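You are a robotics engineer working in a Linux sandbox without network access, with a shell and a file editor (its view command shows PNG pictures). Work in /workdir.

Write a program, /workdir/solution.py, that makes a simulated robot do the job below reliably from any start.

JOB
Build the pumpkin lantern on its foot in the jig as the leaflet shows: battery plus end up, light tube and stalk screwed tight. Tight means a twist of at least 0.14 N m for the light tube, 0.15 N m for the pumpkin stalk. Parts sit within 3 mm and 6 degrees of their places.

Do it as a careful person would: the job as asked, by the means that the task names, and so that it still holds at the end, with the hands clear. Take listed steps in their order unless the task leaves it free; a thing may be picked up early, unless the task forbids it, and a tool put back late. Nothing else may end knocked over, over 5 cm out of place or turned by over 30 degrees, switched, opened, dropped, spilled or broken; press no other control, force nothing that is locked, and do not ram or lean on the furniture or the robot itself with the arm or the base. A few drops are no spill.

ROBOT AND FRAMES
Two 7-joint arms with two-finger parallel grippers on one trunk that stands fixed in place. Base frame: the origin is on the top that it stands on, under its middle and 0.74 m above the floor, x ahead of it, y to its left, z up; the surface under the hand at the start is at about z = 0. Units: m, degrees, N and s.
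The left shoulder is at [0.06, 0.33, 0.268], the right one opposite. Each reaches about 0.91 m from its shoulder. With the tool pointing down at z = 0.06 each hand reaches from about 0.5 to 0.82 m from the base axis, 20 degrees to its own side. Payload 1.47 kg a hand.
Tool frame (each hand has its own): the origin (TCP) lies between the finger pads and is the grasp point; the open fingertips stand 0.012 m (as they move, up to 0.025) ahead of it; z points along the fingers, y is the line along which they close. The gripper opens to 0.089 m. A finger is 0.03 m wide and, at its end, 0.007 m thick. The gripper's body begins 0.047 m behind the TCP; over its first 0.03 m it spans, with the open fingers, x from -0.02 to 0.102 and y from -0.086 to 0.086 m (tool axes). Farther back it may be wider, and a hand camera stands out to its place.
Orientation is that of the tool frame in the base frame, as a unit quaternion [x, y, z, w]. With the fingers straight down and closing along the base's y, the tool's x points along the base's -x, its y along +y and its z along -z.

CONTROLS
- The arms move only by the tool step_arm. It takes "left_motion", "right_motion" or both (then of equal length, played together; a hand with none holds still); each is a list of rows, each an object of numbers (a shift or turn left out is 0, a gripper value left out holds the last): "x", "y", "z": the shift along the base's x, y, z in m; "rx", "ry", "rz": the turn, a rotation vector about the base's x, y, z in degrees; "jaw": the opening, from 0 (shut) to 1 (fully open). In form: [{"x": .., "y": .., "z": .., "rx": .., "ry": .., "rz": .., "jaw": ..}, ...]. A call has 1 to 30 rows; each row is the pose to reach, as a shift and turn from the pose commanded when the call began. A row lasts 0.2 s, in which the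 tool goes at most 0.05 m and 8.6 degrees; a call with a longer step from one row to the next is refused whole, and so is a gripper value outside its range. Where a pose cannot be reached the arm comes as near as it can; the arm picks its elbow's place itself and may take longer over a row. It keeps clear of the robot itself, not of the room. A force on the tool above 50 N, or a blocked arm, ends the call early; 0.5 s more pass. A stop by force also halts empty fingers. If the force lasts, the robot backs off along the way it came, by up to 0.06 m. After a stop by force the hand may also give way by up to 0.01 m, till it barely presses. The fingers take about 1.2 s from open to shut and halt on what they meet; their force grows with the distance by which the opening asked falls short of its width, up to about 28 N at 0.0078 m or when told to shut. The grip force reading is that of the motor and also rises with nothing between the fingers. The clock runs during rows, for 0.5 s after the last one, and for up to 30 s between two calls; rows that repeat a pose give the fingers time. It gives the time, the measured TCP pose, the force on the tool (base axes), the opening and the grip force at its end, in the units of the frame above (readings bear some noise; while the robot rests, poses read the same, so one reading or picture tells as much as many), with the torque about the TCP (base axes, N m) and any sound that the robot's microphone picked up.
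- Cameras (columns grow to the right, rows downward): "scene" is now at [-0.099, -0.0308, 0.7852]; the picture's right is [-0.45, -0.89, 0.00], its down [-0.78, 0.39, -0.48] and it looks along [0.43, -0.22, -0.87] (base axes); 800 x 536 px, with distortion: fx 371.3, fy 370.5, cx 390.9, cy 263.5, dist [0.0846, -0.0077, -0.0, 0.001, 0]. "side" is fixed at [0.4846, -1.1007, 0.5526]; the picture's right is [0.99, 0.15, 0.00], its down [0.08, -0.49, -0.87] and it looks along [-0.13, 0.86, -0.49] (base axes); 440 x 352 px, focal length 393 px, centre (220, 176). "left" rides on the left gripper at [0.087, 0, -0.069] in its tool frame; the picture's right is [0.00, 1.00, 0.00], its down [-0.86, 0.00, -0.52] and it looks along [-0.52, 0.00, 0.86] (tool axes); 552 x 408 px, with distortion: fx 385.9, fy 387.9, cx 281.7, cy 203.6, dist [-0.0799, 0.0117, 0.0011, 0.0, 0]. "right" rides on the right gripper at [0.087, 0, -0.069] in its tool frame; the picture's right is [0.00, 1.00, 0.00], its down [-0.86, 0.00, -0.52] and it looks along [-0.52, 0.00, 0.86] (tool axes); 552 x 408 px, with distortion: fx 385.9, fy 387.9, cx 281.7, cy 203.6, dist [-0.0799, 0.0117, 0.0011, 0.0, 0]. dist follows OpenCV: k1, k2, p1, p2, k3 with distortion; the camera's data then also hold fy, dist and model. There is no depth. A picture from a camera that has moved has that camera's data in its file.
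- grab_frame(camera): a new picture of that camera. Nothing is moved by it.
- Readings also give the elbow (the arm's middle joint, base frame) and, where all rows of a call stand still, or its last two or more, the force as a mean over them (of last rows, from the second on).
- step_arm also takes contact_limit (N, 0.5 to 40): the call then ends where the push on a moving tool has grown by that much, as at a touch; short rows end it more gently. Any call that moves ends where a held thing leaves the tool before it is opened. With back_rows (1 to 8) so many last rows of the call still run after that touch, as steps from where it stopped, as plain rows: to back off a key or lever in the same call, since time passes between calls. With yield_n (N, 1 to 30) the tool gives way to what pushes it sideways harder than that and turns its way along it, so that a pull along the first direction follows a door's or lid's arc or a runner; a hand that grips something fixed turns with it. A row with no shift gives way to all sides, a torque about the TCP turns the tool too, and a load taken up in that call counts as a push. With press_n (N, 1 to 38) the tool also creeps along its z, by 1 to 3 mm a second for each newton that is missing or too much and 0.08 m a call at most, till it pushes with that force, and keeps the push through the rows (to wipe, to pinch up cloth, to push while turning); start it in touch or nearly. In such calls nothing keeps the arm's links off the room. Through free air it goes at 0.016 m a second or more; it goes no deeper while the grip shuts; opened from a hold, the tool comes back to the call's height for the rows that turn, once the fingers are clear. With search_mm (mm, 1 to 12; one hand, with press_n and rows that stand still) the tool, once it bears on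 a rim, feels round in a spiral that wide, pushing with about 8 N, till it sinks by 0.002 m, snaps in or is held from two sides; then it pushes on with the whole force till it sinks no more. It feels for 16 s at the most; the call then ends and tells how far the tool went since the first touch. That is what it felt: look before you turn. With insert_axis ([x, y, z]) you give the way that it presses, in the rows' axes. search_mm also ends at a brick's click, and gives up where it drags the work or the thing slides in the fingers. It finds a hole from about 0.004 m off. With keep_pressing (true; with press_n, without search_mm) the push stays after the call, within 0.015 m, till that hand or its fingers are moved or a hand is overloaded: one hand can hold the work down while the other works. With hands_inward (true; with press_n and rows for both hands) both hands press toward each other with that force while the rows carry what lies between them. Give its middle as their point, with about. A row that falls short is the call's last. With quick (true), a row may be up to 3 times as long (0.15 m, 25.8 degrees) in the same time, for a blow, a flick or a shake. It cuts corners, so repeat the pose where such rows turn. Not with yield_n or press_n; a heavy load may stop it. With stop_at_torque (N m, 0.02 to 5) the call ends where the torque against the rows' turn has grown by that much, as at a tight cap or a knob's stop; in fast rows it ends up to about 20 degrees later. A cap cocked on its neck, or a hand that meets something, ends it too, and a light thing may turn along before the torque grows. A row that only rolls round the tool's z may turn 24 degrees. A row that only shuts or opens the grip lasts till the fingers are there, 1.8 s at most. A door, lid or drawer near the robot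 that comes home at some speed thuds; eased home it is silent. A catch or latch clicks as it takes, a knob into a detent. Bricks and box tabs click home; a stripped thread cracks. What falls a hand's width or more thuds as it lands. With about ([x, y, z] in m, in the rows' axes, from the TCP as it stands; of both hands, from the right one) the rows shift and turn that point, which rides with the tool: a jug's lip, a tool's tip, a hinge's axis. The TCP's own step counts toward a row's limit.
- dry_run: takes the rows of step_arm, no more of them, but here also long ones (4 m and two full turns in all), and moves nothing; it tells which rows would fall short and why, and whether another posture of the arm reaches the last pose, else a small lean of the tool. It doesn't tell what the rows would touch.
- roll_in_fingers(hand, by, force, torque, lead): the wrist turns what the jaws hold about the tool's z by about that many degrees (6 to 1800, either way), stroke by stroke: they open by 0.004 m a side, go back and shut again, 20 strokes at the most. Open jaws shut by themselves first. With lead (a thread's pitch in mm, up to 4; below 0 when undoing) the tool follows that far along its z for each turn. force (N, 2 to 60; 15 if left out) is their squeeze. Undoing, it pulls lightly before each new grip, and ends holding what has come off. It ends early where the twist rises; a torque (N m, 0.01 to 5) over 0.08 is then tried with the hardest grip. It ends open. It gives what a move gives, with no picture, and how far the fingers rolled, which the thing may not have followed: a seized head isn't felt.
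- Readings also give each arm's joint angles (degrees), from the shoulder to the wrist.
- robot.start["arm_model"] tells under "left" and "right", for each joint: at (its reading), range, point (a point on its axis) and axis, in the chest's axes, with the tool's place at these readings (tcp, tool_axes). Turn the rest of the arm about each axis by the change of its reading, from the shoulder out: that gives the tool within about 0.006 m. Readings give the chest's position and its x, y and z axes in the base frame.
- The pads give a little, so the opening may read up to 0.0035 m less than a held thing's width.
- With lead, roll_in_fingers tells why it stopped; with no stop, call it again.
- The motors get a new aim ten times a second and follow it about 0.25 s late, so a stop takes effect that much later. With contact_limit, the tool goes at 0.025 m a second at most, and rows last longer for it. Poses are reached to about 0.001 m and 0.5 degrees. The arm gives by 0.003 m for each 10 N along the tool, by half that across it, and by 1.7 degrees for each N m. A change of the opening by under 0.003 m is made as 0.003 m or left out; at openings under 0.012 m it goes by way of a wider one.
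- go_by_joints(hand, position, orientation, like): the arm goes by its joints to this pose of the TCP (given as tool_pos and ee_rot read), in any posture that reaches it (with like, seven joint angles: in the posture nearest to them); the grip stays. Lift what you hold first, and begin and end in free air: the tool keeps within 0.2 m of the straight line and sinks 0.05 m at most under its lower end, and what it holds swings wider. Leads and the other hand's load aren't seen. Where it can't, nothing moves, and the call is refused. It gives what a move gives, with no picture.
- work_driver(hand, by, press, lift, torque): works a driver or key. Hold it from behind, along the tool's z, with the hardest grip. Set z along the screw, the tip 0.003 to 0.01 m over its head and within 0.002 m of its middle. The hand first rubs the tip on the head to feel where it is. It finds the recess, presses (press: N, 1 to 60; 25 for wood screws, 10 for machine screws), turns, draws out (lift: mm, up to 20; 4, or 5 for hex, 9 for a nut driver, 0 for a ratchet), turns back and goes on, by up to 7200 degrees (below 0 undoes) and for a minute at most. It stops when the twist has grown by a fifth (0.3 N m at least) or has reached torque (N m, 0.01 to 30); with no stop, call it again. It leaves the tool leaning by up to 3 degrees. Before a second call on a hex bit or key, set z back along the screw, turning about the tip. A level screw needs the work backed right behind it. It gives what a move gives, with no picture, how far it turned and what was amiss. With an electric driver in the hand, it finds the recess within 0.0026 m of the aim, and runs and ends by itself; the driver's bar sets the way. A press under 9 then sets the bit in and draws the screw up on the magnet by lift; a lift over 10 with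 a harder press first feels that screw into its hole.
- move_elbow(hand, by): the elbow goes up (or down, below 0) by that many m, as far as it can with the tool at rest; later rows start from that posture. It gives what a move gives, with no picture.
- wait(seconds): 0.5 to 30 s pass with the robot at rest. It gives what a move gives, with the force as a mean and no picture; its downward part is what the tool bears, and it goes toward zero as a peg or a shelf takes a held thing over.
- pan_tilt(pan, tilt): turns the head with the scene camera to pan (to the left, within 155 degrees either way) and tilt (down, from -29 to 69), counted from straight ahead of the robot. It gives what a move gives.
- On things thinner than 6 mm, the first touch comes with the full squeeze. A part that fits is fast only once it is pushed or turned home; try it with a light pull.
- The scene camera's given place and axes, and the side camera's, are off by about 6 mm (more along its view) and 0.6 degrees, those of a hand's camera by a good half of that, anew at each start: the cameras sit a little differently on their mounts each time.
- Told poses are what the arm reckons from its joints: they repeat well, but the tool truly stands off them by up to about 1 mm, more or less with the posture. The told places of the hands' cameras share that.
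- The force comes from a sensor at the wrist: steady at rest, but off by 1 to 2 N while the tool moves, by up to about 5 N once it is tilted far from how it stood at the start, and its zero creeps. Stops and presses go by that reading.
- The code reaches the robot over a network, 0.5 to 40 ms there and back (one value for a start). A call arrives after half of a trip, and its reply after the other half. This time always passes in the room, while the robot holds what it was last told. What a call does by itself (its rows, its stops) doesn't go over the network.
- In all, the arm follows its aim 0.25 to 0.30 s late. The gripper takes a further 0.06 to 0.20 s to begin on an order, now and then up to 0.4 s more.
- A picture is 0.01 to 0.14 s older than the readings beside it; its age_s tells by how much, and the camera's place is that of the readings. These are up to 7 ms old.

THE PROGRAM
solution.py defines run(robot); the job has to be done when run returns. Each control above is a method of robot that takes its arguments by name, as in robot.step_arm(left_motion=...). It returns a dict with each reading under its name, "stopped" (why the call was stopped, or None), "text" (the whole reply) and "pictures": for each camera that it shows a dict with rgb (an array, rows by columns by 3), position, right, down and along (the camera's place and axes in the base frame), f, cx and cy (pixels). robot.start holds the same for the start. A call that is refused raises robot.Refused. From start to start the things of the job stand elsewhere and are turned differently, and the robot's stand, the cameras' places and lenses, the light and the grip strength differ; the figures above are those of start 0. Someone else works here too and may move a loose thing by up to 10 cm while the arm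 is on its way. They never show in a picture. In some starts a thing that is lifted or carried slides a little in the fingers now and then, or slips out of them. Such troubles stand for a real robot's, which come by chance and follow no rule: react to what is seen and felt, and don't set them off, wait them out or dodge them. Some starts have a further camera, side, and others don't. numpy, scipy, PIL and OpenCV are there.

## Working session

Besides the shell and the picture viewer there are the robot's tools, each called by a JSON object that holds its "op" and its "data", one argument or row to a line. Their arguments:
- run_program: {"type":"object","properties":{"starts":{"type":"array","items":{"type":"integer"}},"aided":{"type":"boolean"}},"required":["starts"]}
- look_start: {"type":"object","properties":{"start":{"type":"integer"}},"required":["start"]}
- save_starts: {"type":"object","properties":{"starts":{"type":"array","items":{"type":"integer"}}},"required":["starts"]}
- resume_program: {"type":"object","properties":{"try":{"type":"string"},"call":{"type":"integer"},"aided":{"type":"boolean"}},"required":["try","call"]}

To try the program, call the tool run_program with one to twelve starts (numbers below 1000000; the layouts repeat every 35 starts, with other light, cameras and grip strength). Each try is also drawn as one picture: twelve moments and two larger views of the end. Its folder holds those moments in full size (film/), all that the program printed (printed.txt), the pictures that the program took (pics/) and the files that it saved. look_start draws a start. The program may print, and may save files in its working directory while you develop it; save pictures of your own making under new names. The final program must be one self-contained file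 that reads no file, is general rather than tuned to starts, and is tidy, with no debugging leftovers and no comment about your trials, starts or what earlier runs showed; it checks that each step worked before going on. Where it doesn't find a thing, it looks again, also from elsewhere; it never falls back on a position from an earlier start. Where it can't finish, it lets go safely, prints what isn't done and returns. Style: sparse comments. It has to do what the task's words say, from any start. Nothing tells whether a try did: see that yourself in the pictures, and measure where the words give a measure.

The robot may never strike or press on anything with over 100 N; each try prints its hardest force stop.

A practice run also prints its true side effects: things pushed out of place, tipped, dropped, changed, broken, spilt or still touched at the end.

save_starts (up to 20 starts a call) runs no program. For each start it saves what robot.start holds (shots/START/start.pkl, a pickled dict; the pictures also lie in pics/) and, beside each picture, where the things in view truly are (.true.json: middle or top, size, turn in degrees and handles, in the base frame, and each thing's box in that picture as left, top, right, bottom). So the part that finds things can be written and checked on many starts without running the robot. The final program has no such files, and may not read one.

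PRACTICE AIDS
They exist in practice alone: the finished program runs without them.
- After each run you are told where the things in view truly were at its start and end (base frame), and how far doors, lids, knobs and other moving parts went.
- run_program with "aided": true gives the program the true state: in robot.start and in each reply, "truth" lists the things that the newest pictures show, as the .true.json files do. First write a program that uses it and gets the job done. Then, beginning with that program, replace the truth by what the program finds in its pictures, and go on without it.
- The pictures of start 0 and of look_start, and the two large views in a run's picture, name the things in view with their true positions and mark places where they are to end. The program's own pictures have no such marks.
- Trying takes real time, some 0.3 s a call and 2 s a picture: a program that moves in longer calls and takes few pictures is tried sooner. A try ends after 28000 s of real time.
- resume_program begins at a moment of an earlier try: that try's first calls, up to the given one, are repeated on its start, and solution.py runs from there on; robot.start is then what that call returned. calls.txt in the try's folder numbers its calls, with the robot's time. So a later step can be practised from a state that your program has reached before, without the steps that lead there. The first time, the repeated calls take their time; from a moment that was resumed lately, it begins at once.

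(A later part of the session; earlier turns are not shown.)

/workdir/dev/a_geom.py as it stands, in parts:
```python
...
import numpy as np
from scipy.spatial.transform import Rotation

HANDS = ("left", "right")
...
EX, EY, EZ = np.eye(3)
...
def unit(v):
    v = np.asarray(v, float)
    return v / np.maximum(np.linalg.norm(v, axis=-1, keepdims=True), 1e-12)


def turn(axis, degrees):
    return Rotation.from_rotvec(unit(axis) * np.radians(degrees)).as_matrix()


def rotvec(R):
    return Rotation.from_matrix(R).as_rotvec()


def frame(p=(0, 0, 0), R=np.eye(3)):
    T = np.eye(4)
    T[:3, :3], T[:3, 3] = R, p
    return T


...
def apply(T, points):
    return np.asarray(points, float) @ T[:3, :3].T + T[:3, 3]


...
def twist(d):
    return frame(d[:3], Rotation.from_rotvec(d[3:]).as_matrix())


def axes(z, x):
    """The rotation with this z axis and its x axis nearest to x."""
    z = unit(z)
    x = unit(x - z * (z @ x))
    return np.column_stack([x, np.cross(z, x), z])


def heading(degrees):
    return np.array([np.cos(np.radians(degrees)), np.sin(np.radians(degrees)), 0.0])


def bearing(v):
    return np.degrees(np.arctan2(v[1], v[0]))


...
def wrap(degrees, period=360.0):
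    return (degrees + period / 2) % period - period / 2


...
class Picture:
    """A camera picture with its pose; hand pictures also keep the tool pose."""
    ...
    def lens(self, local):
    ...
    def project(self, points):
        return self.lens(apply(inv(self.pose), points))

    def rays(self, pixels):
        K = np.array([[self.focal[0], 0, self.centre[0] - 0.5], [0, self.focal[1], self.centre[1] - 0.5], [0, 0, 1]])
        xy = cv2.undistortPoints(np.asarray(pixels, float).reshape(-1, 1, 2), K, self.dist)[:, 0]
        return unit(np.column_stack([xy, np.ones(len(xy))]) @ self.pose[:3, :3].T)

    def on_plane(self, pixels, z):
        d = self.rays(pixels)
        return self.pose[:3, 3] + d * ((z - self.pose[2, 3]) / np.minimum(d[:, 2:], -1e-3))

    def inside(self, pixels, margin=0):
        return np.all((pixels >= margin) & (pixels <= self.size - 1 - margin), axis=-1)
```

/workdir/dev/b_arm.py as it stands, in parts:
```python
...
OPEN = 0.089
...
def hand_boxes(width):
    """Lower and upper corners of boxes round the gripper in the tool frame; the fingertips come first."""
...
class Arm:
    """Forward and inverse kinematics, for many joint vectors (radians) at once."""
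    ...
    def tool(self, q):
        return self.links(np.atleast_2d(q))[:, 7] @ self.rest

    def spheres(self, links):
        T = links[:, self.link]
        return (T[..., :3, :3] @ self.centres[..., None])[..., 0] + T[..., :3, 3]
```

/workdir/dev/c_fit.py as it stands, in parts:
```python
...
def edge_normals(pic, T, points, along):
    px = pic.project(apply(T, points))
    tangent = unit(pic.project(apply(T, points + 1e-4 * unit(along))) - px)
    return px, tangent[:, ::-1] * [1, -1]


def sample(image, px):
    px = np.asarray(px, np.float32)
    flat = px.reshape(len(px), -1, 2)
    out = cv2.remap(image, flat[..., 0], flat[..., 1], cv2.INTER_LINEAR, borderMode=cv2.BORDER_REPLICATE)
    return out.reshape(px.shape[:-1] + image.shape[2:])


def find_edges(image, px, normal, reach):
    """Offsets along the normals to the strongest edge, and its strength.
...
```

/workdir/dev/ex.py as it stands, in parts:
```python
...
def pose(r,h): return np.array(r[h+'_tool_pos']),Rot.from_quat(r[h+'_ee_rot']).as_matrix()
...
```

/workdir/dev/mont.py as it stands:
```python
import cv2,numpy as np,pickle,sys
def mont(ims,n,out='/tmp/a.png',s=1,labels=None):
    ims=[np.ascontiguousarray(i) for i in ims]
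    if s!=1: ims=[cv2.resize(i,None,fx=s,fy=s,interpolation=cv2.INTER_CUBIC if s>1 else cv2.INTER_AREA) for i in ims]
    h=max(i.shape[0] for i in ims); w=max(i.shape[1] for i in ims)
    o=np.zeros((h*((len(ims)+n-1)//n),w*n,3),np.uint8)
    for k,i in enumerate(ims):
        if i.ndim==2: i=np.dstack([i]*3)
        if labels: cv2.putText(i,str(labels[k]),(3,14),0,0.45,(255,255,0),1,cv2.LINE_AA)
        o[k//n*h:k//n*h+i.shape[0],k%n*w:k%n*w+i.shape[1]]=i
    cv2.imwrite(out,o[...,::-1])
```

```bash
cd /workdir; python3 -c "
import sys; sys.path.insert(0,'dev')
from mont import *
import os
L=[0,3,5,8,10,12,14,16,20,24,28,33,35,71,107,143,179,215,251,287,323,359,395,431]
D=[pickle.load(open(f'shots/{s}/start.pkl','rb')) for s in L]
mont([d['pictures']['scene']['rgb'][50:430,130:650] for d in D],6,labels=L,s=0.5)
for s in sorted(map(int,os.listdir('shots')))[30:]:
    d=pickle.load(open(f'shots/{s}/start.pkl','rb')); p=d['pictures']
    print(s,len(p),p['scene']['rgb'].shape[:2],p['scene']['f'],p['left']['rgb'].shape[:2],p['left']['f'],p['right']['f'],end=' | ')
"
```

```text
30 4 (536, 800) 291.8 (408, 552) 385.9 385.9 | 31 4 (536, 800) 296.2 (408, 552) 385.9 385.9 | 32 4 (536, 800) 312.0 (408, 552) 385.9 385.9 | 33 4 (536, 800) 358.0 (408, 552) 385.9 385.9 | 34 4 (536, 800) 290.3 (408, 552) 385.9 385.9 | 35 4 (536, 800) 376.7 (408, 552) 385.9 385.9 | 71 4 (536, 800) 324.4 (408, 552) 385.9 385.9 | 107 4 (536, 800) 362.1 (408, 552) 385.9 385.9 | 143 4 (536, 800) 379.4 (408, 552) 385.9 385.9 | 179 4 (536, 800) 353.4 (408, 552) 385.9 385.9 | 215 4 (536, 800) 291.0 (408, 552) 385.9 385.9 | 251 4 (536, 800) 308.0 (408, 552) 385.9 385.9 | 287 4 (536, 800) 297.6 (408, 552) 385.9 385.9 | 323 4 (536, 800) 365.9 (408, 552) 385.9 385.9 | 359 4 (536, 800) 382.5 (408, 552) 385.9 385.9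 | 395 4 (536, 800) 405.6 (408, 552) 385.9 385.9 | 431 4 (536, 800) 375.9 (408, 552) 385.9 385.9 | 467 4 (536, 800) 325.9 (408, 552) 385.9 385.9 | 503 4 (536, 800) 337.5 (408, 552) 385.9 385.9 | 539 4 (536, 800) 320.7 (408, 552) 385.9 385.9 | 575 4 (536, 800) 294.8 (408, 552) 385.9 385.9 | 611 4 (536, 800) 385.5 (408, 552) 385.9 385.9 | 647 4 (536, 800) 289.5 (408, 552) 385.9 385.9 | 683 4 (536, 800) 307.7 (408, 552) 385.9 385.9 | 719 4 (536, 800) 378.3 (408, 552) 385.9 385.9 | 
```

View /tmp/a.png

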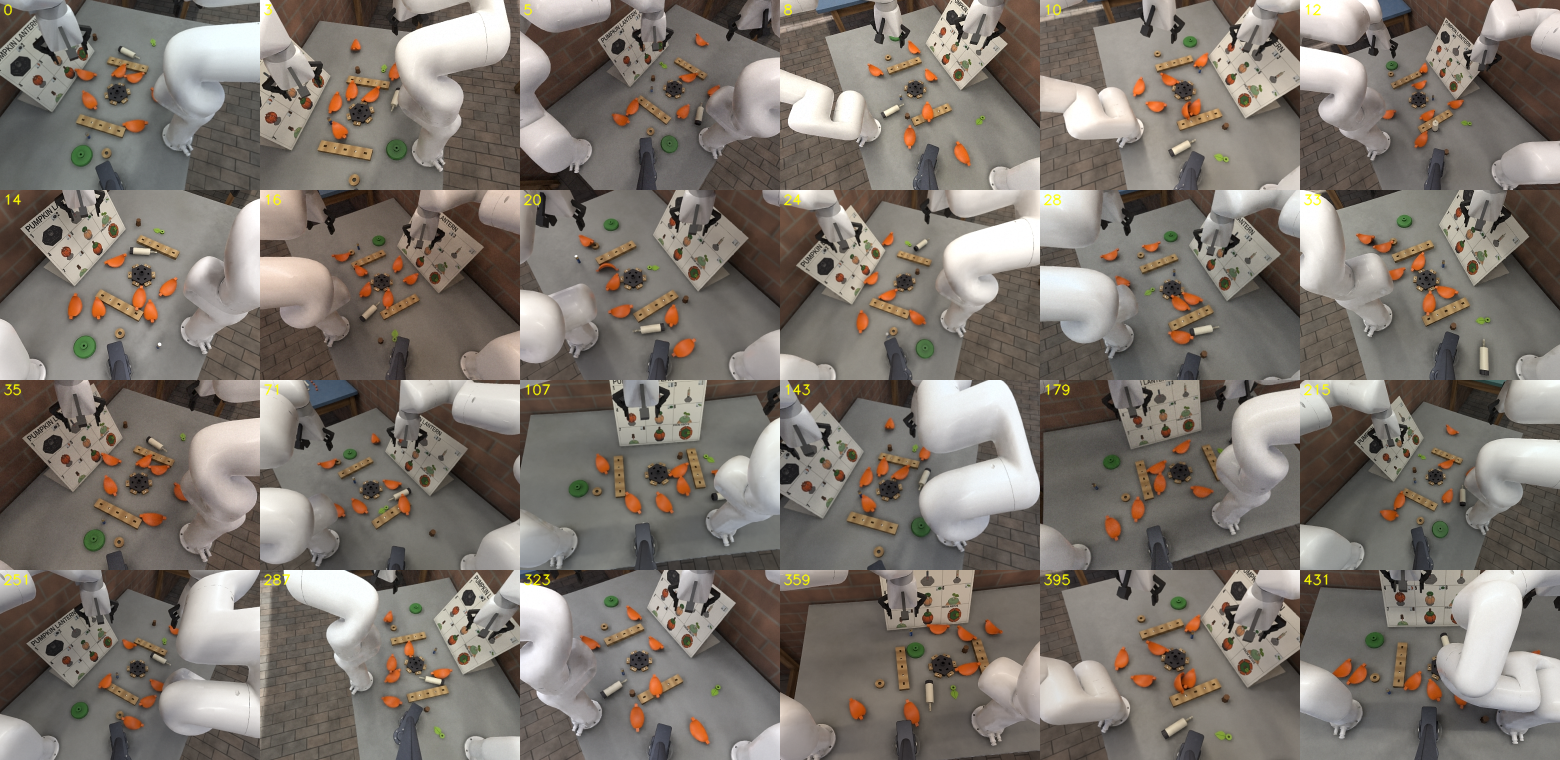

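```bash
cd /workdir; sed -i 's/^from scipy.spatial.transform import Rotation/from scipy.interpolate import CubicSpline\nfrom scipy.spatial import cKDTree\nfrom scipy.spatial.transform import Rotation/' dev/a_geom.py
cat >> dev/b_arm.py <<'E'

    def jacobian(self, links):
        T = links[:, 7] @ self.rest
        R = links[:, :7, :3, :3]
        spin = (R @ self.spin[..., None])[..., 0]
        points = (R @ self.points[..., None])[..., 0] + links[:, :7, :3, 3]
        J = np.concatenate([np.cross(spin, T[:, None, :3, 3] - points), 0.3 * spin], 2)
        return T, J.transpose(0, 2, 1)

    def solve(self, goals, q, swivel=None, rounds=12):
        """Joints that reach the goals from q, and which of them do; swivel draws the third joint to a value."""
        q = np.array(q, float)
        for k in range(rounds + 1):
            T, J = self.jacobian(self.links(q))
            spin = Rotation.from_matrix(goals[:, :3, :3] @ T[:, :3, :3].transpose(0, 2, 1)).as_rotvec()
            error = np.hstack([goals[:, :3, 3] - T[:, :3, 3], 0.3 * spin])
            size = np.linalg.norm(error, axis=1)
            if k == rounds:
                return q, size < 5e-4
            drift = np.zeros_like(q)
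            if swivel is not None and k < rounds - 4:
                drift = 0.5 * (np.maximum(self.low + 0.3 - q, 0) - np.maximum(q - self.high + 0.3, 0))
                drift[:, 2] += 0.5 * np.clip(swivel - q[:, 2], -0.6, 0.6)
            error *= np.minimum(1, 0.2 / np.maximum(size, 1e-9))[:, None]
            damped = J @ J.transpose(0, 2, 1) + np.eye(6) * (1e-5 + 0.01 * np.minimum(size, 0.2))[:, None, None]
            step = J.transpose(0, 2, 1) @ np.linalg.solve(damped, error[..., None] - J @ drift[..., None])
            q += step[..., 0] + drift
            if swivel is not None:
                q[:, 4::2] = wrap(q[:, 4::2], 2 * np.pi)
            free = q[:, 6].copy()
            q = np.clip(q, self.low, self.high)
            if swivel is not None and k < rounds - 4:
                q[:, 6] = free

    def postures(self, goals):
        """Several postures for each goal: the joints, and the index of the goal that each reaches."""
        goals = np.asarray(goals)
        seeds = np.radians([[0, 0], [0, 100], [0, -100], [45, 0], [-45, 0], [90, 0], [-90, 0]])
        index = np.repeat(np.arange(len(goals)), len(seeds))
        swivel, roll = np.tile(seeds, (len(goals), 1)).T
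        goals = goals[index]
        wrist = goals[:, :3, 3] - 0.25 * goals[:, :3, 2] - self.shoulder
        q = np.tile(np.radians([0.0, 5, 0, 100, 0, 70, 0]), (len(goals), 1))
        q[:, 0] = np.arctan2(wrist[:, 1], wrist[:, 0]) * self.spin[0, 2] - 0.8 * swivel
        q[:, 2], q[:, 4] = swivel, roll
        left = self.tool(q)[:, :3, :3].transpose(0, 2, 1) @ goals[:, :3, :3]
        q[:, 6] = np.arctan2(left[:, 1, 0] - left[:, 0, 1], left[:, 0, 0] + left[:, 1, 1]) * self.spin[6, 2]
        q, good = self.solve(goals, q, swivel, 22)
        return q[good], index[good]

    def strain(self, q):
        """Low for upright postures far from joint limits and singularities."""
        ease = np.linalg.svd(self.jacobian(self.links(q))[1], compute_uv=False)[:, -1]
        limit = np.maximum(0.35 - np.minimum(q - self.low, self.high - q), 0) / 0.35
        return (0.35 * q[:, 2] ** 2 + 0.1 * q[:, 4] ** 2 + 1.5 * (limit ** 2).sum(1)
                + 4 * (np.maximum(0.09 - ease, 0) / 0.09) ** 2 + np.maximum(-q[:, 1] - 0.9, 0))


def box_points(lo, hi, step):
    """Points on the faces of a box."""
    ticks = [np.linspace(a, b, int(np.ceil((b - a) / step)) + 1) for a, b in zip(lo, hi)]
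    grid = np.stack(np.meshgrid(*ticks), -1).reshape(-1, 3)
    return grid[np.any(np.isclose(grid, lo) | np.isclose(grid, hi), axis=1)]


def box_corners(boxes):
    pick = np.array([[i, j, k] for i in (0, 1) for j in (0, 1) for k in (0, 1)])
    return boxes[:, pick, np.arange(3)]


def box_distance(points, boxes):
    out = np.full(len(points), np.inf)
    for lo, hi in boxes:
        d = np.maximum(lo - points, points - hi)
        out = np.minimum(out, np.sqrt((np.maximum(d, 0) ** 2).sum(1)) + np.minimum(d.max(1), 0))
    return out


def hand_points(width, step=0.012):
    return np.vstack([box_points(lo, hi, step) for lo, hi in hand_boxes(width)])


def mast_points():
    rings = [[r * np.cos(a), r * np.sin(a), z] for a in np.linspace(0, 2 * np.pi, 30)
             for r, z in ((0.054, 0.005), (0.054, 0.02), (0.054, 0.035), (0.04, 0.055), (0.035, 0.075))]
    pole = box_points([-0.02, -0.02, 0.11], [0.02, 0.02, 0.72], 0.02)
    pole[:, 0] -= (pole[:, 2] - 0.11) * 0.246
    return np.vstack([rings, box_points([-0.112, -0.028, 0.088], [0.077, 0.028, 0.115], 0.01), pole,
                      box_points([-0.21, -0.07, 0.72], [-0.04, 0.07, 0.9], 0.03)])


class Space:
    """What one arm has to keep clear of. Slack is the room left beyond the margins, in m."""

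    def __init__(self, arm, points, balls, walls, width, load=None, margin=0.02, floor=0.08):
        self.arm, self.points, self.balls, self.walls = arm, points, balls, walls
        self.tree = cKDTree(points)
        self.boxes, self.load, self.margin, self.floor = hand_boxes(width), load, margin, floor
        self.corners = box_corners(self.boxes).reshape(-1, 3)
        if load is not None:
            self.corners = np.vstack([self.corners, load])

    def near_hand(self, tools, points, radii):
        """Distance from the gripper to the nearest of these spheres, up to about 0.03 m."""
        middle = tools[:, :3, 3] - 0.075 * tools[:, :3, 2]
        square = (points ** 2).sum(1) - 2 * middle @ points.T + (middle ** 2).sum(1)[:, None]
        i, j = np.nonzero(square < (0.16 + radii) ** 2)
        local = np.einsum("nk,nkj->nj", points[j] - tools[i, :3, 3], tools[i, :3, :3])
        near = np.all(abs(local - [0.023, 0, -0.082]) < [0.111, 0.117, 0.138] + radii[j, None], axis=1)
        out = np.full(len(tools), 0.03)
        np.minimum.at(out, i[near], box_distance(local[near], self.boxes) - radii[j[near]])
        return out

    def hand_slack(self, tools):
        tools = np.asarray(tools)
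        corners = self.corners @ tools[:, :3, :3].transpose(0, 2, 1) + tools[:, None, :3, 3]
        slack = [self.near_hand(tools, self.points, np.zeros(len(self.points))) - self.margin,
                 self.near_hand(tools, self.balls[:, :3], self.balls[:, 3]) - 0.015,
                 corners[..., 2].min(1) - self.floor]
        slack += [(corners @ normal).min(1) - offset for normal, offset in self.walls]
        if self.load is not None:
            load = corners[:, -len(self.load):]
            slack.append(self.tree.query(load, distance_upper_bound=0.05)[0].min(1) - self.margin)
            slack.append((np.linalg.norm(load[:, :, None] - self.balls[:, :3], axis=3) - self.balls[:, 3]).min((1, 2)) - 0.01)
        return np.min(slack, axis=0)

    def slack(self, q):
        arm = self.arm
        links = arm.links(np.atleast_2d(q))
        tools, centres = links[:, 7] @ arm.rest, arm.spheres(links)
        moving, radii = centres[:, arm.link >= 2], arm.radii[arm.link >= 2]
        slack = [self.hand_slack(tools), (moving[..., 2] - radii).min(1) - 0.04,
                 (self.tree.query(moving, distance_upper_bound=0.12)[0] - radii).min(1) - 0.018,
                 (np.linalg.norm(moving[:, :, None] - self.balls[:, :3], axis=3)
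                  - radii[:, None] - self.balls[:, 3]).min((1, 2)) - 0.02]
        slack += [(moving @ normal - radii).min(1) - offset for normal, offset in self.walls]
        low, high = arm.link <= 2, arm.link >= 5
        slack.append((np.linalg.norm(centres[:, high, None] - centres[:, None, low], axis=3)
                      - arm.radii[high, None] - arm.radii[low]).min((1, 2)) - 0.008)
        own = arm.link <= 4
        local = (centres[:, own] - tools[:, None, :3, 3]) @ tools[:, :3, :3]
        reach = box_distance(local.reshape(-1, 3), self.boxes).reshape(len(tools), -1)
        if self.load is not None:
            reach = np.minimum(reach, np.linalg.norm(local[:, :, None] - self.load, axis=3).min(2))
        slack.append((reach - arm.radii[own]).min(1) - 0.012)
        return np.min(slack, axis=0)

    def route(self, start, goal, rng):
        """Joint waypoints from start to goal, or None."""
        ends = self.slack(np.array([start, goal]))

        def free_part(a, b):
            q = np.linspace(a, b, int(np.abs(b - a).max() / 0.035) + 2)
            near = [np.abs(q - end).max(1) < 0.35 for end in (start, goal)]
            allowed = np.minimum(near[0] * min(ends[0], 0), near[1] * min(ends[1], 0)) - 0.003
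            bad = np.flatnonzero(self.slack(q) < allowed)
            return (True, b) if not len(bad) else (False, q[max(bad[0] - 2, 0)])

        if free_part(start, goal)[0]:
            return [goal]
        trees = [[[start]], [[goal]]]
        for k in range(300):
            this, that = trees[k % 2], trees[1 - k % 2]
            aim = start + rng.uniform(-0.1, 1.1) * (goal - start) + rng.normal(size=7) * (0.3 + k / 300)
            aim[1] -= 0.25
            aim = np.clip(aim, self.arm.low, self.arm.high)
            way = min(this, key=lambda w: np.linalg.norm(w[-1] - aim))
            node = free_part(way[-1], aim)[1]
            if np.abs(node - way[-1]).max() < 0.05:
                continue
            this.append(way + [node])
            back = min(that, key=lambda w: np.linalg.norm(w[-1] - node))
            joined, last = free_part(back[-1], node)
            that.append(back + [last])
            if joined:
                path = (this[-1] + back[::-1])[::1 - 2 * (k % 2)]
                out, i = [], 0
                while i < len(path) - 1:
                    i = next(j for j in range(len(path) - 1, i, -1) if j == i + 1 or free_part(path[i], path[j])[0])
                    out.append(path[i])
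                return out
        return None
E
cat > dev/t_ik.py <<'E'
import sys,pickle,time; sys.path.insert(0,'/workdir/dev')
from b_arm import *
np.set_printoptions(precision=2,suppress=True,linewidth=170)
start=pickle.load(open('/workdir/shots/0/start.pkl','rb'))
for h in HANDS:
    a=Arm(start['arm_model'][h],np.array(start['chest position']))
    G=[frame((0.33,-0.1,0.12),turn(heading(30),t)@axes(-EZ,heading(az))) for t in (0,45,-45,80,-80) for az in range(0,360,30)]
    t=time.time(); q,i=a.postures(G); print(time.time()-t,np.bincount(i,minlength=len(G)))
    sp=Space(a,mast_points(),np.array([[0,0,5,0.1]]),[],0.089)
    t=time.time(); s=sp.slack(q); c=a.strain(q); print(time.time()-t)
    for k in (0,3,6,14,26,38,50):
        m=np.flatnonzero(i==k)
        if len(m): j=m[np.argmin(c[m])]; print(k,np.degrees(q[j]),c[j].round(2),s[j].round(3))
E
python3 dev/t_ik.py
```

```text
0.06256365776062012 [7 7 7 6 4 6 7 7 7 7 7 7 7 7 7 6 4 6 7 7 7 7 7 7 5 5 5 5 4 5 5 5 5 5 5 5 0 0 0 0 0 0 0 0 0 0 0 0 3 3 2 3 3 2 3 3 3 3 3 3]
0.012889385223388672
0 [ 57.9   14.73   0.   117.22   0.    48.05  57.9 ] 0.0 0.01
3 [ 57.9   14.76   0.   117.18   0.    48.06 147.9 ] 0.0 0.01
6 [  57.89   14.76   -0.    117.18    0.     48.06 -122.11] 0.0 0.01
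14 [ 58.52  59.06  -0.04  47.84  -1.18 118.09 118.37] 1.01 -0.006
26 [ 55.46  10.84  -0.03 152.28  -6.86 -28.19 122.83] 0.83 -0.006
50 [ 11.9   59.43  44.38 147.89 -10.7  -87.04  79.6 ] 1.18 -0.031
0.05412912368774414 [7 7 7 7 7 7 7 6 6 7 7 7 7 7 7 7 7 7 7 7 7 7 7 7 7 7 7 7 7 7 7 7 7 2 7 7 7 7 7 7 7 6 7 7 7 7 7 7 7 7 7 7 7 7 7 7 6 7 6 7]
0.01894092559814453
0 [ 40.4  -12.27   0.   149.49   0.    42.77  40.4 ] 0.0 0.01
3 [ 40.4  -12.27   0.   149.5    0.    42.77 -49.59] 0.0 0.01
6 [  40.4   -12.28    0.    149.5     0.     42.77 -139.6 ] 0.0 0.01
14 [ 17.37  -2.48  -0.58 145.76  51.24  61.94 -78.71] 0.08 -0.006
26 [ 62.45   6.3   -0.04 134.14 -38.79  72.31  25.64] 0.05 -0.006
38 [  2.64  22.27   0.04 135.06  61.05  90.79 -99.95] 0.11 -0.031
50 [ 72.68  31.43  -0.06 118.7  -47.45 100.43  38.11] 0.07 -0.031
```

```bash
cd /workdir; cat > dev/t_col.py <<'E'
import sys,pickle,json,os; sys.path.insert(0,'/workdir/dev')
from c_fit import *
np.set_printoptions(precision=2,suppress=True,linewidth=170)
def wb(pic):
    f=cv2.GaussianBlur(pic.rgb,(0,0),1.0).astype(np.float32)+1
    g=np.stack(np.meshgrid(np.arange(4,pic.size[0],8),np.arange(4,pic.size[1],8)),-1).reshape(-1,2)
    P=pic.on_plane(g,0); c=f[g[:,1],g[:,0]]
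    k=(P[:,0]>0.05)&(P[:,0]<0.6)&(abs(P[:,1])<0.5)&(c.min(1)>0.72*c.max(1))&(c[:,1]>55)&(c.max(1)<200)
    if k.sum()<100: return None,None
    t=np.median(c[k]/c[k,1:2],0)*np.median(c[k,1])
    return f/t,t
S={}
for s in sorted(map(int,os.listdir('/workdir/shots'))):
    d=pickle.load(open(f'/workdir/shots/{s}/start.pkl','rb'))
    for cam in ('left','right','scene'):
        pic=Picture(d['pictures'][cam]); f,t=wb(pic)
        if f is None: continue
        S.setdefault('table',[]).append([t[0]/t[1],t[2]/t[1],t[1]])
        if cam=='scene': continue
        hsv=cv2.cvtColor(f,cv2.COLOR_RGB2HSV)
        for th in json.load(open(f'/workdir/shots/{s}/pics/000_{cam}.true.json'))['things']:
            c=np.array(th['centre']); n=th['name']; pts={n:c}
            if n=='lantern foot':
                pts={n:c+heading(th['yaw']+30)*0.03,'rack':c+heading(th['yaw'])*0.187+heading(th['yaw']+90)*0.075,'rack2':c-heading(th['yaw'])*0.187+heading(th['yaw']+90)*0.075}
            if n=='pumpkin crown': pts={n:c+[0,0.025,0.003]}
            if n=='pumpkin stalk': pts={n:c+[0,0,0.016],'stalkside':c-[0.01,0,0.006]}
            if n=='battery': pts={n:c-[0,0,0.008],'batgold':c+[-0.007,0,0.017]}
            for n,c in pts.items():
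                px=pic.project(c[None])
                if pic.inside(px,8)[0] and px[0,1]<270: S.setdefault(n.strip('2'),[]).append(sample(hsv,px)[0])
for n,v in S.items():
    v=np.array(v); print('%-16s'%n,len(v),*[np.percentile(v[:,i],[3,15,50,85,97]) for i in range(3)])
E
python3 dev/t_col.py
```

```text
table            165 [0.97 1.01 1.03 1.06 1.1 ] [0.91 0.92 0.95 0.97 0.99] [ 95.  106.  127.  144.  154.2]
pumpkin lobe     154 [19.01 19.96 22.02 23.38 24.16] [0.64 0.68 0.8  0.86 0.89] [1.37 1.49 1.65 1.77 1.89]
light tube       24 [ 40.02  42.75  45.48  51.72 102.8 ] [0.06 0.07 0.09 0.1  0.12] [1.42 1.55 1.7  1.78 1.92]
lantern foot     42 [242.27 257.2  272.12 283.28 294.59] [0.03 0.04 0.06 0.07 0.07] [0.38 0.4  0.51 0.6  0.65]
rack             95 [33.06 33.74 34.7  35.45 35.98] [0.39 0.4  0.42 0.44 0.45] [1.16 1.2  1.28 1.45 1.56]
pumpkin leaf     35 [80.52 80.91 82.69 84.33 85.84] [0.56 0.59 0.63 0.67 0.67] [1.04 1.14 1.22 1.34 1.42]
battery          29 [ 31.85  39.05 222.55 237.29 261.29] [0.03 0.1  0.34 0.58 0.65] [0.64 0.68 0.8  0.92 1.48]
batgold          28 [ 24.6   33.36  39.78 216.71 261.18] [0.01 0.03 0.35 0.53 0.57] [0.75 0.86 0.97 1.08 1.67]
pumpkin crown    14 [112.12 112.84 113.43 115.29 115.85] [0.37 0.41 0.45 0.49 0.5 ] [0.76 0.83 0.89 0.99 1.03]
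pumpkin stalk    21 [24.82 25.44 25.96 26.46 26.97] [0.44 0.47 0.49 0.53 0.54] [0.53 0.73 0.83 0.89 0.93]
stalkside        23 [18.33 22.85 24.51 25.95 26.63] [0.07 0.15 0.41 0.48 0.5 ] [0.42 0.48 0.52 0.66 0.8 ]
lantern leaflet  12 [ 11.9   17.55  32.58 118.25 204.65] [0.   0.01 0.02 0.03 0.03] [1.04 1.07 1.15 1.26 1.37]
```

```bash
cd /workdir; cat > dev/d_see.py <<'E'
from c_fit import *
#<<<


# ---------------------------------------------------------------- colours

def pixel_grid(pic, step):
    return np.stack(np.meshgrid(*[np.arange(step // 2, n, step) for n in pic.size]), -1).reshape(-1, 2)


def table_tone(pic):
    """The colour of the bare top in this picture, or None if too little of it shows."""
    grid = pixel_grid(pic, 8)
    c = cv2.blur(pic.rgb, (5, 5))[grid[:, 1], grid[:, 0]] + 1.0
    x, y, _ = pic.on_plane(grid, 0).T
    grey = ((x > 0) & (x < 0.8) & (abs(y) < 0.6) & (c.min(1) > 0.72 * c.max(1)) & (c[:, 1] > 50) & (c.max(1) < 215)
            & (pic.hidden[grid[:, 1], grid[:, 0]] == 0))
    return np.median(c[grey] / c[grey, 1:2], 0) * np.median(c[grey, 1]) if grey.sum() > 150 else None


def colour(pic, name):
    """The mask of one colour class, after balancing white on the top."""
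    if "hsv" not in pic.cache:
        smooth = (cv2.GaussianBlur(pic.rgb.astype(np.float32), (0, 0), 0.8) + 1) / pic.tone.astype(np.float32)
        pic.cache["hsv"] = cv2.split(cv2.cvtColor(smooth, cv2.COLOR_RGB2HSV))
    if name not in pic.cache:
        h, s, v = pic.cache["hsv"]
        rules = {
            "orange": lambda: (h > 6) & (h < 29) & ((s > 0.64) & (v > 0.5) | (s > 0.45) & (v > 1.25)),
            "brown": lambda: (h > 12) & (h < 30.5) & (s > 0.3) & (s < 0.68) & (v < 1.15),
            "wood": lambda: (h > 30.5) & (h < 44) & (s > 0.27) & (s < 0.62) & (v > 0.75),
            "lime": lambda: (h > 68) & (h < 99) & (s > 0.38),
            "green": lambda: (h > 99) & (h < 140) & (s > 0.22),
            "cream": lambda: (s < 0.25) & ((v > 1.36) | (v > 0.9) & (s > 0.08) & (h > 30) & (h < 65)),
            "blue": lambda: (h > 205) & (h < 250) & (s > 0.27) & (v > 0.3),
            "gold": lambda: (h > 28) & (h < 50) & (s > 0.33),
            "black": lambda: (s < 0.3) & (v < 0.68)}
        pic.cache[name] = rules[name]().astype(np.float32)
    return pic.cache[name]


def light(pic):
    """The picture in linear light, where a blurred edge stays in its place."""
    if "light" not in pic.cache:
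        pic.cache["light"] = (((pic.rgb + 1.0) / pic.tone) ** 2.2).astype(np.float32)
    return pic.cache["light"]


def cover(pic, points, mask):
    """Marks the hull of these points in a mask of the picture."""
    local = apply(inv(pic.pose), points)
    ahead = local[:, 2] > 0.35 * np.linalg.norm(local, axis=1)
    if ahead.sum() > 2:
        cv2.fillConvexPoly(mask, cv2.convexHull(np.round(pic.lens(local[ahead])).astype(np.int32)), 1)


# ---------------------------------------------------------------- leaflet and foot

BOARD = np.array([[-0.21, -0.095, 0.002], [0.21, -0.095, 0.002], [0.21, 0.088, 0.264], [-0.21, 0.088, 0.264]])
FOOT_TOP, NECK_TOP, FOOT_FLAT, SLOT_RADIUS = 0.018, 0.032, 0.046, 0.031


def flat(x, y, yaw, z=0.0):
    return frame((x, y, z), turn(EZ, yaw))


def along_edges(corners, n):
    """Points along a closed polygon, and the direction of the edge at each."""
    step = np.roll(corners, -1, 0) - corners
    share = (np.arange(n)[:, None, None] + 0.5) / n
    return (corners + share * step).reshape(-1, 3), np.tile(unit(step), (n, 1))


def leaflet_points():
    share = np.linspace(0, 1, 24)[:, None, None]
    front = np.linspace(BOARD[0], BOARD[1], 32) + share * (BOARD[3] - BOARD[0])
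    back = np.linspace(BOARD[3], BOARD[2], 16) * (1 - share[::2] * EZ)
    return np.vstack([front.reshape(-1, 3), back.reshape(-1, 3), along_edges(BOARD * [1, 1, 0], 16)[0]])


def find_leaflet(pic, near=None):
    """The pose of the leaflet, whose rim is brighter than what lies round it, and that contrast."""
    bright = np.log(cv2.GaussianBlur(pic.rgb.min(2).astype(np.float32), (0, 0), 1.5) + 10)
    bright[pic.hidden > 0] = np.nan
    bright = cv2.copyMakeBorder(bright[1:-1, 1:-1], 1, 1, 1, 1, cv2.BORDER_CONSTANT, value=np.nan)
    rim, along = along_edges(BOARD, 12)
    inward = np.cross(unit(np.cross(BOARD[1] - BOARD[0], BOARD[3] - BOARD[0])), along)
    best, span = (np.array([0.55, 0, -90.0]), [0.36, 0.52, 66]) if near is None else (near, [0.12, 0.12, 18])
    for step, spin in ((0.02, 6), (0.006, 2), (0.002, 0.5)):
        xy = np.stack(np.meshgrid(*[c + np.arange(-s, s + 1e-6, step) for c, s in zip(best[:2], span)], [0]), -1)
        xy, found = xy.reshape(-1, 1, 3), []
        for yaw in best[2] + np.arange(-span[2], span[2] + 1e-6, spin):
            a, b = (sample(bright, pic.project(xy + (rim + s * (0.7 * step + 0.003) * inward) @ turn(EZ, yaw).T))
                    for s in (1, -1))
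            score = np.nansum(np.clip(a - b, -0.3, 0.3), 1) / len(rim)
            found.append((score.max(), *xy[score.argmax(), 0, :2], yaw))
        contrast, *best = max(found)
        span = [1.5 * step, 1.5 * step, 1.5 * spin]
    return np.array(best), contrast


def top_view(pic, image, centre, reach, step, z):
    ticks = np.arange(-reach, reach + step / 2, step)
    points = np.stack(np.meshgrid(centre[0] + ticks, centre[1] + ticks, [z]), -1)[:, :, 0]
    px = pic.project(points)
    return sample(image * (pic.hidden == 0), px) * pic.inside(px), points


def find_foot(pic, centre, reach):
    """A first pose of the foot, a dark disc within six wooden blocks, and how well it matches."""
    step = 0.002
    dark, points = top_view(pic, colour(pic, "black"), centre, reach + 0.07, step, 0.016)
    wood = top_view(pic, colour(pic, "wood"), centre, reach + 0.07, step, 0.016)[0]
    x, y = np.meshgrid(*[np.arange(-35, 36) * step] * 2)
    disc = (np.hypot(x, y) < 0.044).astype(np.float32)
    dark = cv2.filter2D(dark, -1, disc / disc.sum())
    found = []
    for yaw in np.arange(0, 60, 3.0):
        a = np.radians(wrap(np.degrees(np.arctan2(y, x)) - yaw, 60))
        blocks = ((abs(np.hypot(x, y) * np.cos(a) - 0.054) < 0.007) & (abs(np.hypot(x, y) * np.sin(a)) < 0.015))
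        score = dark * cv2.filter2D(wood, -1, (blocks / blocks.sum()).astype(np.float32))
        found.append((score.max(), *points.reshape(-1, 3)[score.argmax(), :2], yaw))
    score, *best = max(found)
    return flat(*best), score


def foot_edges(pic, T):
    """Points on the foot's rim and slots, with normals that point from light to dark."""
    corners = np.array([heading(30 + 60 * k) for k in range(6)]) * FOOT_FLAT / np.cos(np.pi / 6) + FOOT_TOP * EZ
    points, along = along_edges(corners, 14)
    inward = np.cross(EZ, along)
    sheer = (inward * unit(apply(inv(T), pic.pose[:3, 3]) - points)).sum(1) > -0.01
    parts = [(points[sheer], along[sheer])]
    slot = np.array([[1, -1, 0], [1, 1, 0], [-1, 1, 0], [-1, -1, 0]]) * [0.0043, 0.0063, 0] + [SLOT_RADIUS, 0, FOOT_TOP]
    parts += [along_edges(slot @ turn(EZ, 60 * k).T, 3) for k in range(6)]
    points, along = (np.vstack(p) for p in zip(*parts))
    px, normal = edge_normals(pic, T, points, along)
    normal *= np.sign(((pic.project(apply(T, points + 1e-3 * np.cross(EZ, along))) - px) * normal).sum(1))[:, None]
    keep = pic.inside(px, 6) & (sample(pic.hidden, px) == 0)
    return points[keep], px[keep], normal[keep]


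def fit_foot(pics, T, mount=None, reaches=(6, 4, 2.5, 1.5, 1.5)):
    """Refines the foot's pose and, if given, the correction of the camera's mount. Also gives the share that fits."""
    drift = np.zeros(6)
    sigma = np.r_[0.02, 0.02, 2e-4, 1e-3, 1e-3, 0.1, np.repeat([0.004, 0.006], 3) * (1e-5 if mount is None else 1)]
    for reach in reaches:
        seen = []
        for pic in pics:
            points, px, normal = foot_edges(pic, T)
            if len(points):
                offset, strength = find_edges(light(pic)[..., 1] ** 0.7, px, normal, reach)
                seen.append((pic, *[v[strength > 0.012] for v in (points, normal, px + offset[:, None] * normal)]))
        if sum(len(s[1]) for s in seen) < 20:
            return T, mount, 0.0

        def residuals(x):
            return np.concatenate([((pic.lens(apply(inv(pic.pose @ twist(x[6:])) @ T @ twist(x[:6]), points)) - at)
                                    * normal).sum(1) for pic, points, normal, at in seen])

        lean = rotvec(turn(EZ, -bearing(T[:3, 0])) @ T[:3, :3])
        x, left, _ = solve(residuals, sigma, np.r_[0, 0, T[2, 3], lean[:2], 0, drift], max(0.35, reach / 3))
        T = T @ twist(x[:6])
        if mount is not None:
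            mount, drift = mount @ twist(x[6:]), drift + x[6:]
            for pic in pics:
                pic.pose = pic.told @ mount
    return T, mount, np.mean(abs(left) < 0.8)
E
cat > dev/f_rig.py <<'E'
from d_see import *
#<<<


# ---------------------------------------------------------------- the robot

class Trouble(Exception):
    """A step did not work."""


class Rig:
    """Moves the arms clear of the room and takes pictures."""

    def __init__(self, robot):
        self.robot, self.state = robot, dict(robot.start)
        chest = np.array(self.state["chest position"])
        self.arms = {h: Arm(self.state["arm_model"][h], chest) for h in HANDS}
        self.camera = {h: inv(self.tool(h)) @ Picture(self.state["pictures"][h]).told for h in HANDS}
        self.mount = {h: np.eye(4) for h in HANDS}
        self.tones = {}
        self.solids = {"mast": mast_points()}
        self.walls = [(EX, -0.3)]
        self.things, self.held = [], {h: None for h in HANDS}
        self.leaflet = None
        self.floor = 0.15
        self.rng = np.random.default_rng(0)

    def call(self, name, **arguments):
        reply = getattr(self.robot, name)(**arguments)
        self.state.update(reply)
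        return reply

    def tool(self, hand):
        return frame(self.state[hand + "_tool_pos"], Rotation.from_quat(self.state[hand + "_ee_rot"]).as_matrix())

    def joints(self, hand):
        return np.radians(self.state[hand + "_joint angles"])

    def width(self, hand):
        return self.state[hand + "_grip_width"]

    def force(self, hand):
        return np.array(self.state[hand + "_ft_force"])

    def balls(self, q, hand):
        arm = self.arms[hand]
        return np.column_stack([arm.spheres(arm.links(q[None]))[0], arm.radii])

    def develop(self, data, camera):
        pic = Picture(data)
        if camera in HANDS:
            pic.hand, pic.tool, pic.pose = camera, pic.told @ inv(self.camera[camera]), pic.told @ self.mount[camera]
        hidden = np.zeros(pic.size[::-1], np.uint8)
        globe = unit(box_points([-1, -1, -1], [1, 1, 1], 0.7))
        for hand in HANDS:
            boxes = hand_boxes(self.width(hand))
            for lo, hi in boxes[:4] if hand == camera else boxes:
                cover(pic, apply(self.tool(hand), box_points(lo, hi, 0.015)), hidden)
            for *centre, radius in self.balls(self.joints(hand), hand):
                cover(pic, centre + 1.1 * radius * globe, hidden)
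        mast = self.solids["mast"]
        for lo, hi in ((0, 0.08), (0.08, 0.116), (0.116, 0.3), (0.25, 0.6)):
            cover(pic, mast[(mast[:, 2] > lo) & (mast[:, 2] < hi)], hidden)
        pic.hidden = cv2.dilate(hidden, np.ones((5, 5), np.uint8))
        tone = table_tone(pic)
        tones = self.tones.setdefault(camera, [])
        if tone is not None:
            tones.append(tone)
        usual = np.median(tones, 0) if tones else np.full(3, 125.0)
        pic.tone = usual / usual[1] * (usual if tone is None else tone)[1]
        return pic

    def picture(self, camera):
        if camera in HANDS:
            self.call("wait", seconds=0.5)
        return self.develop(self.robot.grab_frame(camera=camera)["pictures"][camera], camera)

    def space(self, hand, width=None, load="held", skip=(), other=None, **margins):
        """The obstacles for one arm; other is a planned (joints, tool pose, opening) of the second arm."""
        second = OTHER[hand]
        q, tool, opening = other or (self.joints(second), self.tool(second), self.width(second))
        points = [apply(tool, hand_points(opening))] + [p for name, p in self.solids.items() if name not in skip]
        points += [apply(t.pose, t.kind.points) for t in self.things if t not in skip]
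        theirs, mine = self.held[second], self.held[hand]
        if theirs and "held" not in skip:
            points.append(apply(tool @ theirs.pose, theirs.kind.points))
        if isinstance(load, str):
            load = apply(mine.pose, mine.kind.hull) if mine else None
        margins.setdefault("floor", self.floor)
        return Space(self.arms[hand], np.vstack(points), self.balls(q, second), self.walls,
                     self.width(hand) if width is None else width, load, **margins)

    def ranked(self, hand, goals, space, costs=0.0):
        """Clear postures for these tool poses, best first, as (cost, index of the goal, joints)."""
        goals = np.asarray(goals)
        costs = np.zeros(len(goals)) + costs
        free = np.flatnonzero(space.hand_slack(goals) >= 0)
        if not len(free):
            return []
        arm = self.arms[hand]
        q, index = arm.postures(goals[free])
        if not len(q):
            return []
        index, slack = free[index], space.slack(q)
        cost = costs[index] + arm.strain(q) + 0.03 * np.abs(q - self.joints(hand)).sum(1)
        return [(cost[k], index[k], q[k]) for k in np.argsort(cost) if slack[k] >= 0]

    def travel(self, hand, goal, q, space=None):
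        """Goes by a planned way to this pose and posture; False if there is none."""
        arm = self.arms[hand]
        path = (space or self.space(hand)).route(self.joints(hand), q, self.rng)
        if path is None:
            return False
        while path:
            points = arm.tool(np.linspace(self.joints(hand), path[0], 11))[:, :3, 3]
            if (np.linalg.norm(points - np.linspace(points[0], points[-1], 11), axis=1).max() > 0.12
                    or min(points[0, 2], points[-1, 2]) - points[:, 2].min() > 0.03):
                path.insert(0, (self.joints(hand) + path[0]) / 2)
                continue
            like = path.pop(0)
            T = arm.tool(like)[0] if path else goal
            try:
                reply = self.call("go_by_joints", hand=hand, position=T[:3, 3].tolist(), like=np.degrees(like).tolist(),
                                  orientation=Rotation.from_matrix(T[:3, :3]).as_quat().tolist())
            except self.robot.Refused as why:
                print("DBG refused", hand, why, np.degrees(self.joints(hand)).round(), np.degrees(like).round())
                return False
            if np.abs(self.joints(hand) - like).max() > 0.05: print("DBG posture", np.degrees(self.joints(hand)).round(), np.degrees(like).round())
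            if reply["stopped"]:
                raise Trouble(f"the {hand} arm stopped on its way: {reply['stopped']}")
        return True

    def go(self, hand, goals, costs=0.0, space=None):
        """Goes to the best of these poses that can be reached; gives its index or None."""
        space = space or self.space(hand)
        for _, index, q in self.ranked(hand, goals, space, costs)[:4]:
            if self.travel(hand, goals[index], q, space):
                return index
        return None

    def line(self, hand, goal, step=0.02, **options):
        """Moves the tool straight to a pose."""
        here = self.tool(hand)
        distance, degrees = gap(here, goal)
        n = int(np.clip(np.ceil(max(distance / step, degrees / 6)), 1, 30))
        whole = np.r_[goal[:3, 3] - here[:3, 3], np.degrees(rotvec(goal[:3, :3] @ here[:3, :3].T))]
        rows = [dict(zip(("x", "y", "z", "rx", "ry", "rz"), (whole * (k + 1) / n).tolist())) for k in range(n)]
        return self.call("step_arm", **{hand + "_motion": rows}, **options)

    def jaw(self, hand, width):
        self.call("step_arm", **{hand + "_motion": [{"jaw": float(np.clip(width / OPEN, 0, 1))}]})
        return self.width(hand)

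    def view_pose(self, hand, target, distance, azimuth, slant):
        """The tool pose from which the camera looks at a point along this azimuth, so many degrees off the plumb."""
        R = turn(np.cross(EZ, heading(azimuth)), -slant) @ axes(-EZ, np.cross(EZ, heading(azimuth)))
        return frame(target - distance * R[:, 2], R) @ inv(self.camera[hand])
E
cat > dev/t_scene.py <<'E'
import sys,pickle,json,os,time; sys.path.insert(0,'/workdir/dev')
from f_rig import *
np.set_printoptions(precision=3,suppress=True,linewidth=170)
class R: pass
for s in sorted(map(int,os.listdir('/workdir/shots'))):
    r=R(); r.start=pickle.load(open(f'/workdir/shots/{s}/start.pkl','rb')); rig=Rig(r)
    tr={t['name']:t for c in ('scene','side') for t in json.load(open(f'/workdir/shots/{s}/pics/000_{c}.true.json'))['things']}
    pic=rig.develop(r.start['pictures']['scene'],'scene'); t=time.time()
    b,c=find_leaflet(pic); L=tr['lantern leaflet']; t=time.time()-t
    F,sc=find_foot(pic,(0.35,0),0.45); f=tr['lantern foot']
    print(s,(np.r_[(b[:2]-L['centre'][:2])*1000,b[2]-L['yaw']]).round().astype(int),round(c,2),((F[:2,3]-f['centre'][:2])*1000).round().astype(int),round(wrap(bearing(F[:3,0])-f['yaw'],60)),round(sc,2),end=' | ')
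print(t)
E
python3 dev/t_scene.py
```

```text
0 [-21 -23   0] 0.12 [ 3 -7] 0 0.7 | 1 [7 3 0] 0.12 [-1 -3] 0 0.71 | 2 [ -6 -11  -3] 0.15 [  2 -14] 0 0.69 | 3 [ 1 -2  0] 0.13 [-5  3] 0 0.72 | 4 [-10   0  -5] 0.17 [0 2] 0 0.74 | 5 [-127 -155  -15] 0.09 [-9  3] 0 0.69 | 6 [-28 -20   1] 0.12 [-5 -3] 0 0.73 | 7 [-21   2   2] 0.15 [-24  -4] 0 0.61 | 8 [21 -2  4] 0.15 [ 11 -13] 0 0.55 | 9 [-15  -1  -4] 0.15 [-6  4] 0 0.71 | 10 [12 -1  0] 0.14 [ 5 -7] 0 0.57 | 11 [-7 -1 -4] 0.1 [-40 346] -15 0.02 | 12 [-46  31  -1] 0.15 [-17   5] 0 0.59 | 13 [0 1 0] 0.16 [-2  2] 0 0.77 | 14 [-20 -21  -2] 0.14 [ 9 -5] 0 0.69 | 15 [ 4 -6 -1] 0.15 [-2  6] 0 0.71 | 16 [-31  19   0] 0.13 [-3  1] 0 0.53 | 17 [ 3 -9 -1] 0.18 [-3  3] 0 0.61 | 18 [-2  8  4] 0.09 [4 2] 0 0.79 | 19 [ 1 11  0] 0.13 [-3 11] 0 0.72 | 20 [7 9 2] 0.15 [-1 -1] 0 0.66 | 21 [ 1 -5  0] 0.15 [-3 -1] 0 0.76 | 22 [-7  9 -6] 0.16 [ 8 10] 0 0.85 | 23 [6 7 1] 0.14 [-3 -3] 0 0.68 | 24 [ -6 -14  -1] 0.16 [-13  -5] 0 0.62 | 25 [6 4 4] 0.13 [-3 -7] 0 0.38 | 26 [-24  -7   2] 0.19 [-2 -4] 0 0.74 | 27 [-4  5  1] 0.16 [-9 -3] 0 0.54 | 28 [-101    8   72] 0.08 [  3 -13] 0 0.44 | 29 [-5 18  5] 0.14 [-1 13] 0 0.54 | 30 [ 16 -10  -2] 0.16 [16 -6] 0 0.7 | 31 [-53 -12   0] 0.16 [-24  -8] 0 0.62 | 32 [ 26 -14  -4] 0.17 [ 9 -9] 0 0.62 | 33 [9 2 3] 0.13 [ 2 -9] 0 0.62 | 34 [ -6 -23   0] 0.13 [16 -6] 0 0.61 | 35 [ 7 -3 -4] 0.13 [-5 -3] 0 0.67 | 71 [7 9 0] 0.11 [1 7] 0 0.6 | 107 [-7  7 -1] 0.17 [-6  6] 0 0.77 | 143 [-41 -24   2] 0.13 [ 7 11] 0 0.7 | 179 [-6  3  0] 0.17 [-8  8] 0 0.75 | 215 [ 7 -9 -2] 0.14 [-1  1] 0 0.63 | 251 [-28 -10   2] 0.12 [-7  9] 0 0.69 | 287 [-25  18   0] 0.14 [ 8 -2] 0 0.61 | 323 [9 8 2] 0.15 [1 1] 0 0.68 | 359 [-3 -1 -2] 0.15 [ 4 -2] 0 0.81 | 395 [ 8 13  2] 0.18 [-3  3] 0 0.63 | 431 [-201  339  -20] 0.07 [-34 160] 0 0.03 | 467 [-24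  11   0] 0.14 [  1 -11] 0 0.67 | 503 [0 7 1] 0.18 [0 4] 0 0.84 | 539 [-32 -19   0] 0.13 [-5 -3] 0 0.62 | 575 [-8 -2 -4] 0.15 [-2  0] 0 0.63 | 611 [-5  1  1] 0.14 [-11  -3] 0 0.55 | 647 [ -3 -17  -2] 0.16 [-7 -9] 0 0.49 | 683 [-28  -6   2] 0.16 [-6 -2] 0 0.73 | 719 [  1 -13   0] 0.13 [-5 -5] 0 0.7 | 0.35175156593322754
```

```bash
cd /workdir; cat > dev/t_lf.py <<'E'
import sys,pickle,json,os,time; sys.path.insert(0,'/workdir/dev')
from f_rig import *
from mont import *
class R: pass
ims=[]
for s in (5,28,431,12,31,143):
    r=R(); r.start=pickle.load(open(f'/workdir/shots/{s}/start.pkl','rb')); rig=Rig(r)
    tr={t['name']:t for c in ('scene','side') for t in json.load(open(f'/workdir/shots/{s}/pics/000_{c}.true.json'))['things']}
    pic=rig.develop(r.start['pictures']['scene'],'scene'); L=tr['lantern leaflet']
    b,c=find_leaflet(pic); im=pic.rgb.copy(); im[pic.hidden>0]//=2
    for T,col in ((flat(*L['centre'][:2],L['yaw']),(0,255,0)),(flat(*b),(255,0,0))):
        cv2.polylines(im,[pic.project(apply(T,BOARD)).astype(np.int32)],True,col)
    ims.append(im[:330,130:680])
mont(ims,3,s=0.9)
d=json.load(open('/workdir/runs/004_start2/pics/002_left.json')); d['rgb']=cv2.imread('/workdir/runs/004_start2/pics/002_left.png')
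pic=Picture(d); T=inv(flat(0.609,-0.138,-92))
for px in ((120,729),(969,732),(1031,85),(58,80)):
    u=np.array([[551-px[0]/2,407-px[1]/2]]); o=apply(T,pic.pose[:3,3]); ray=T[:3,:3]@pic.rays(u)[0]
    t=(np.sign(ray[0])*0.21-o[0])/ray[0]; print((o+t*ray).round(3))
E
python3 dev/t_lf.py
```

```text
[-0.21  -0.105  0.008]
[ 0.21  -0.107  0.005]
[0.21  0.045 0.265]
[-0.21   0.052  0.267]
```

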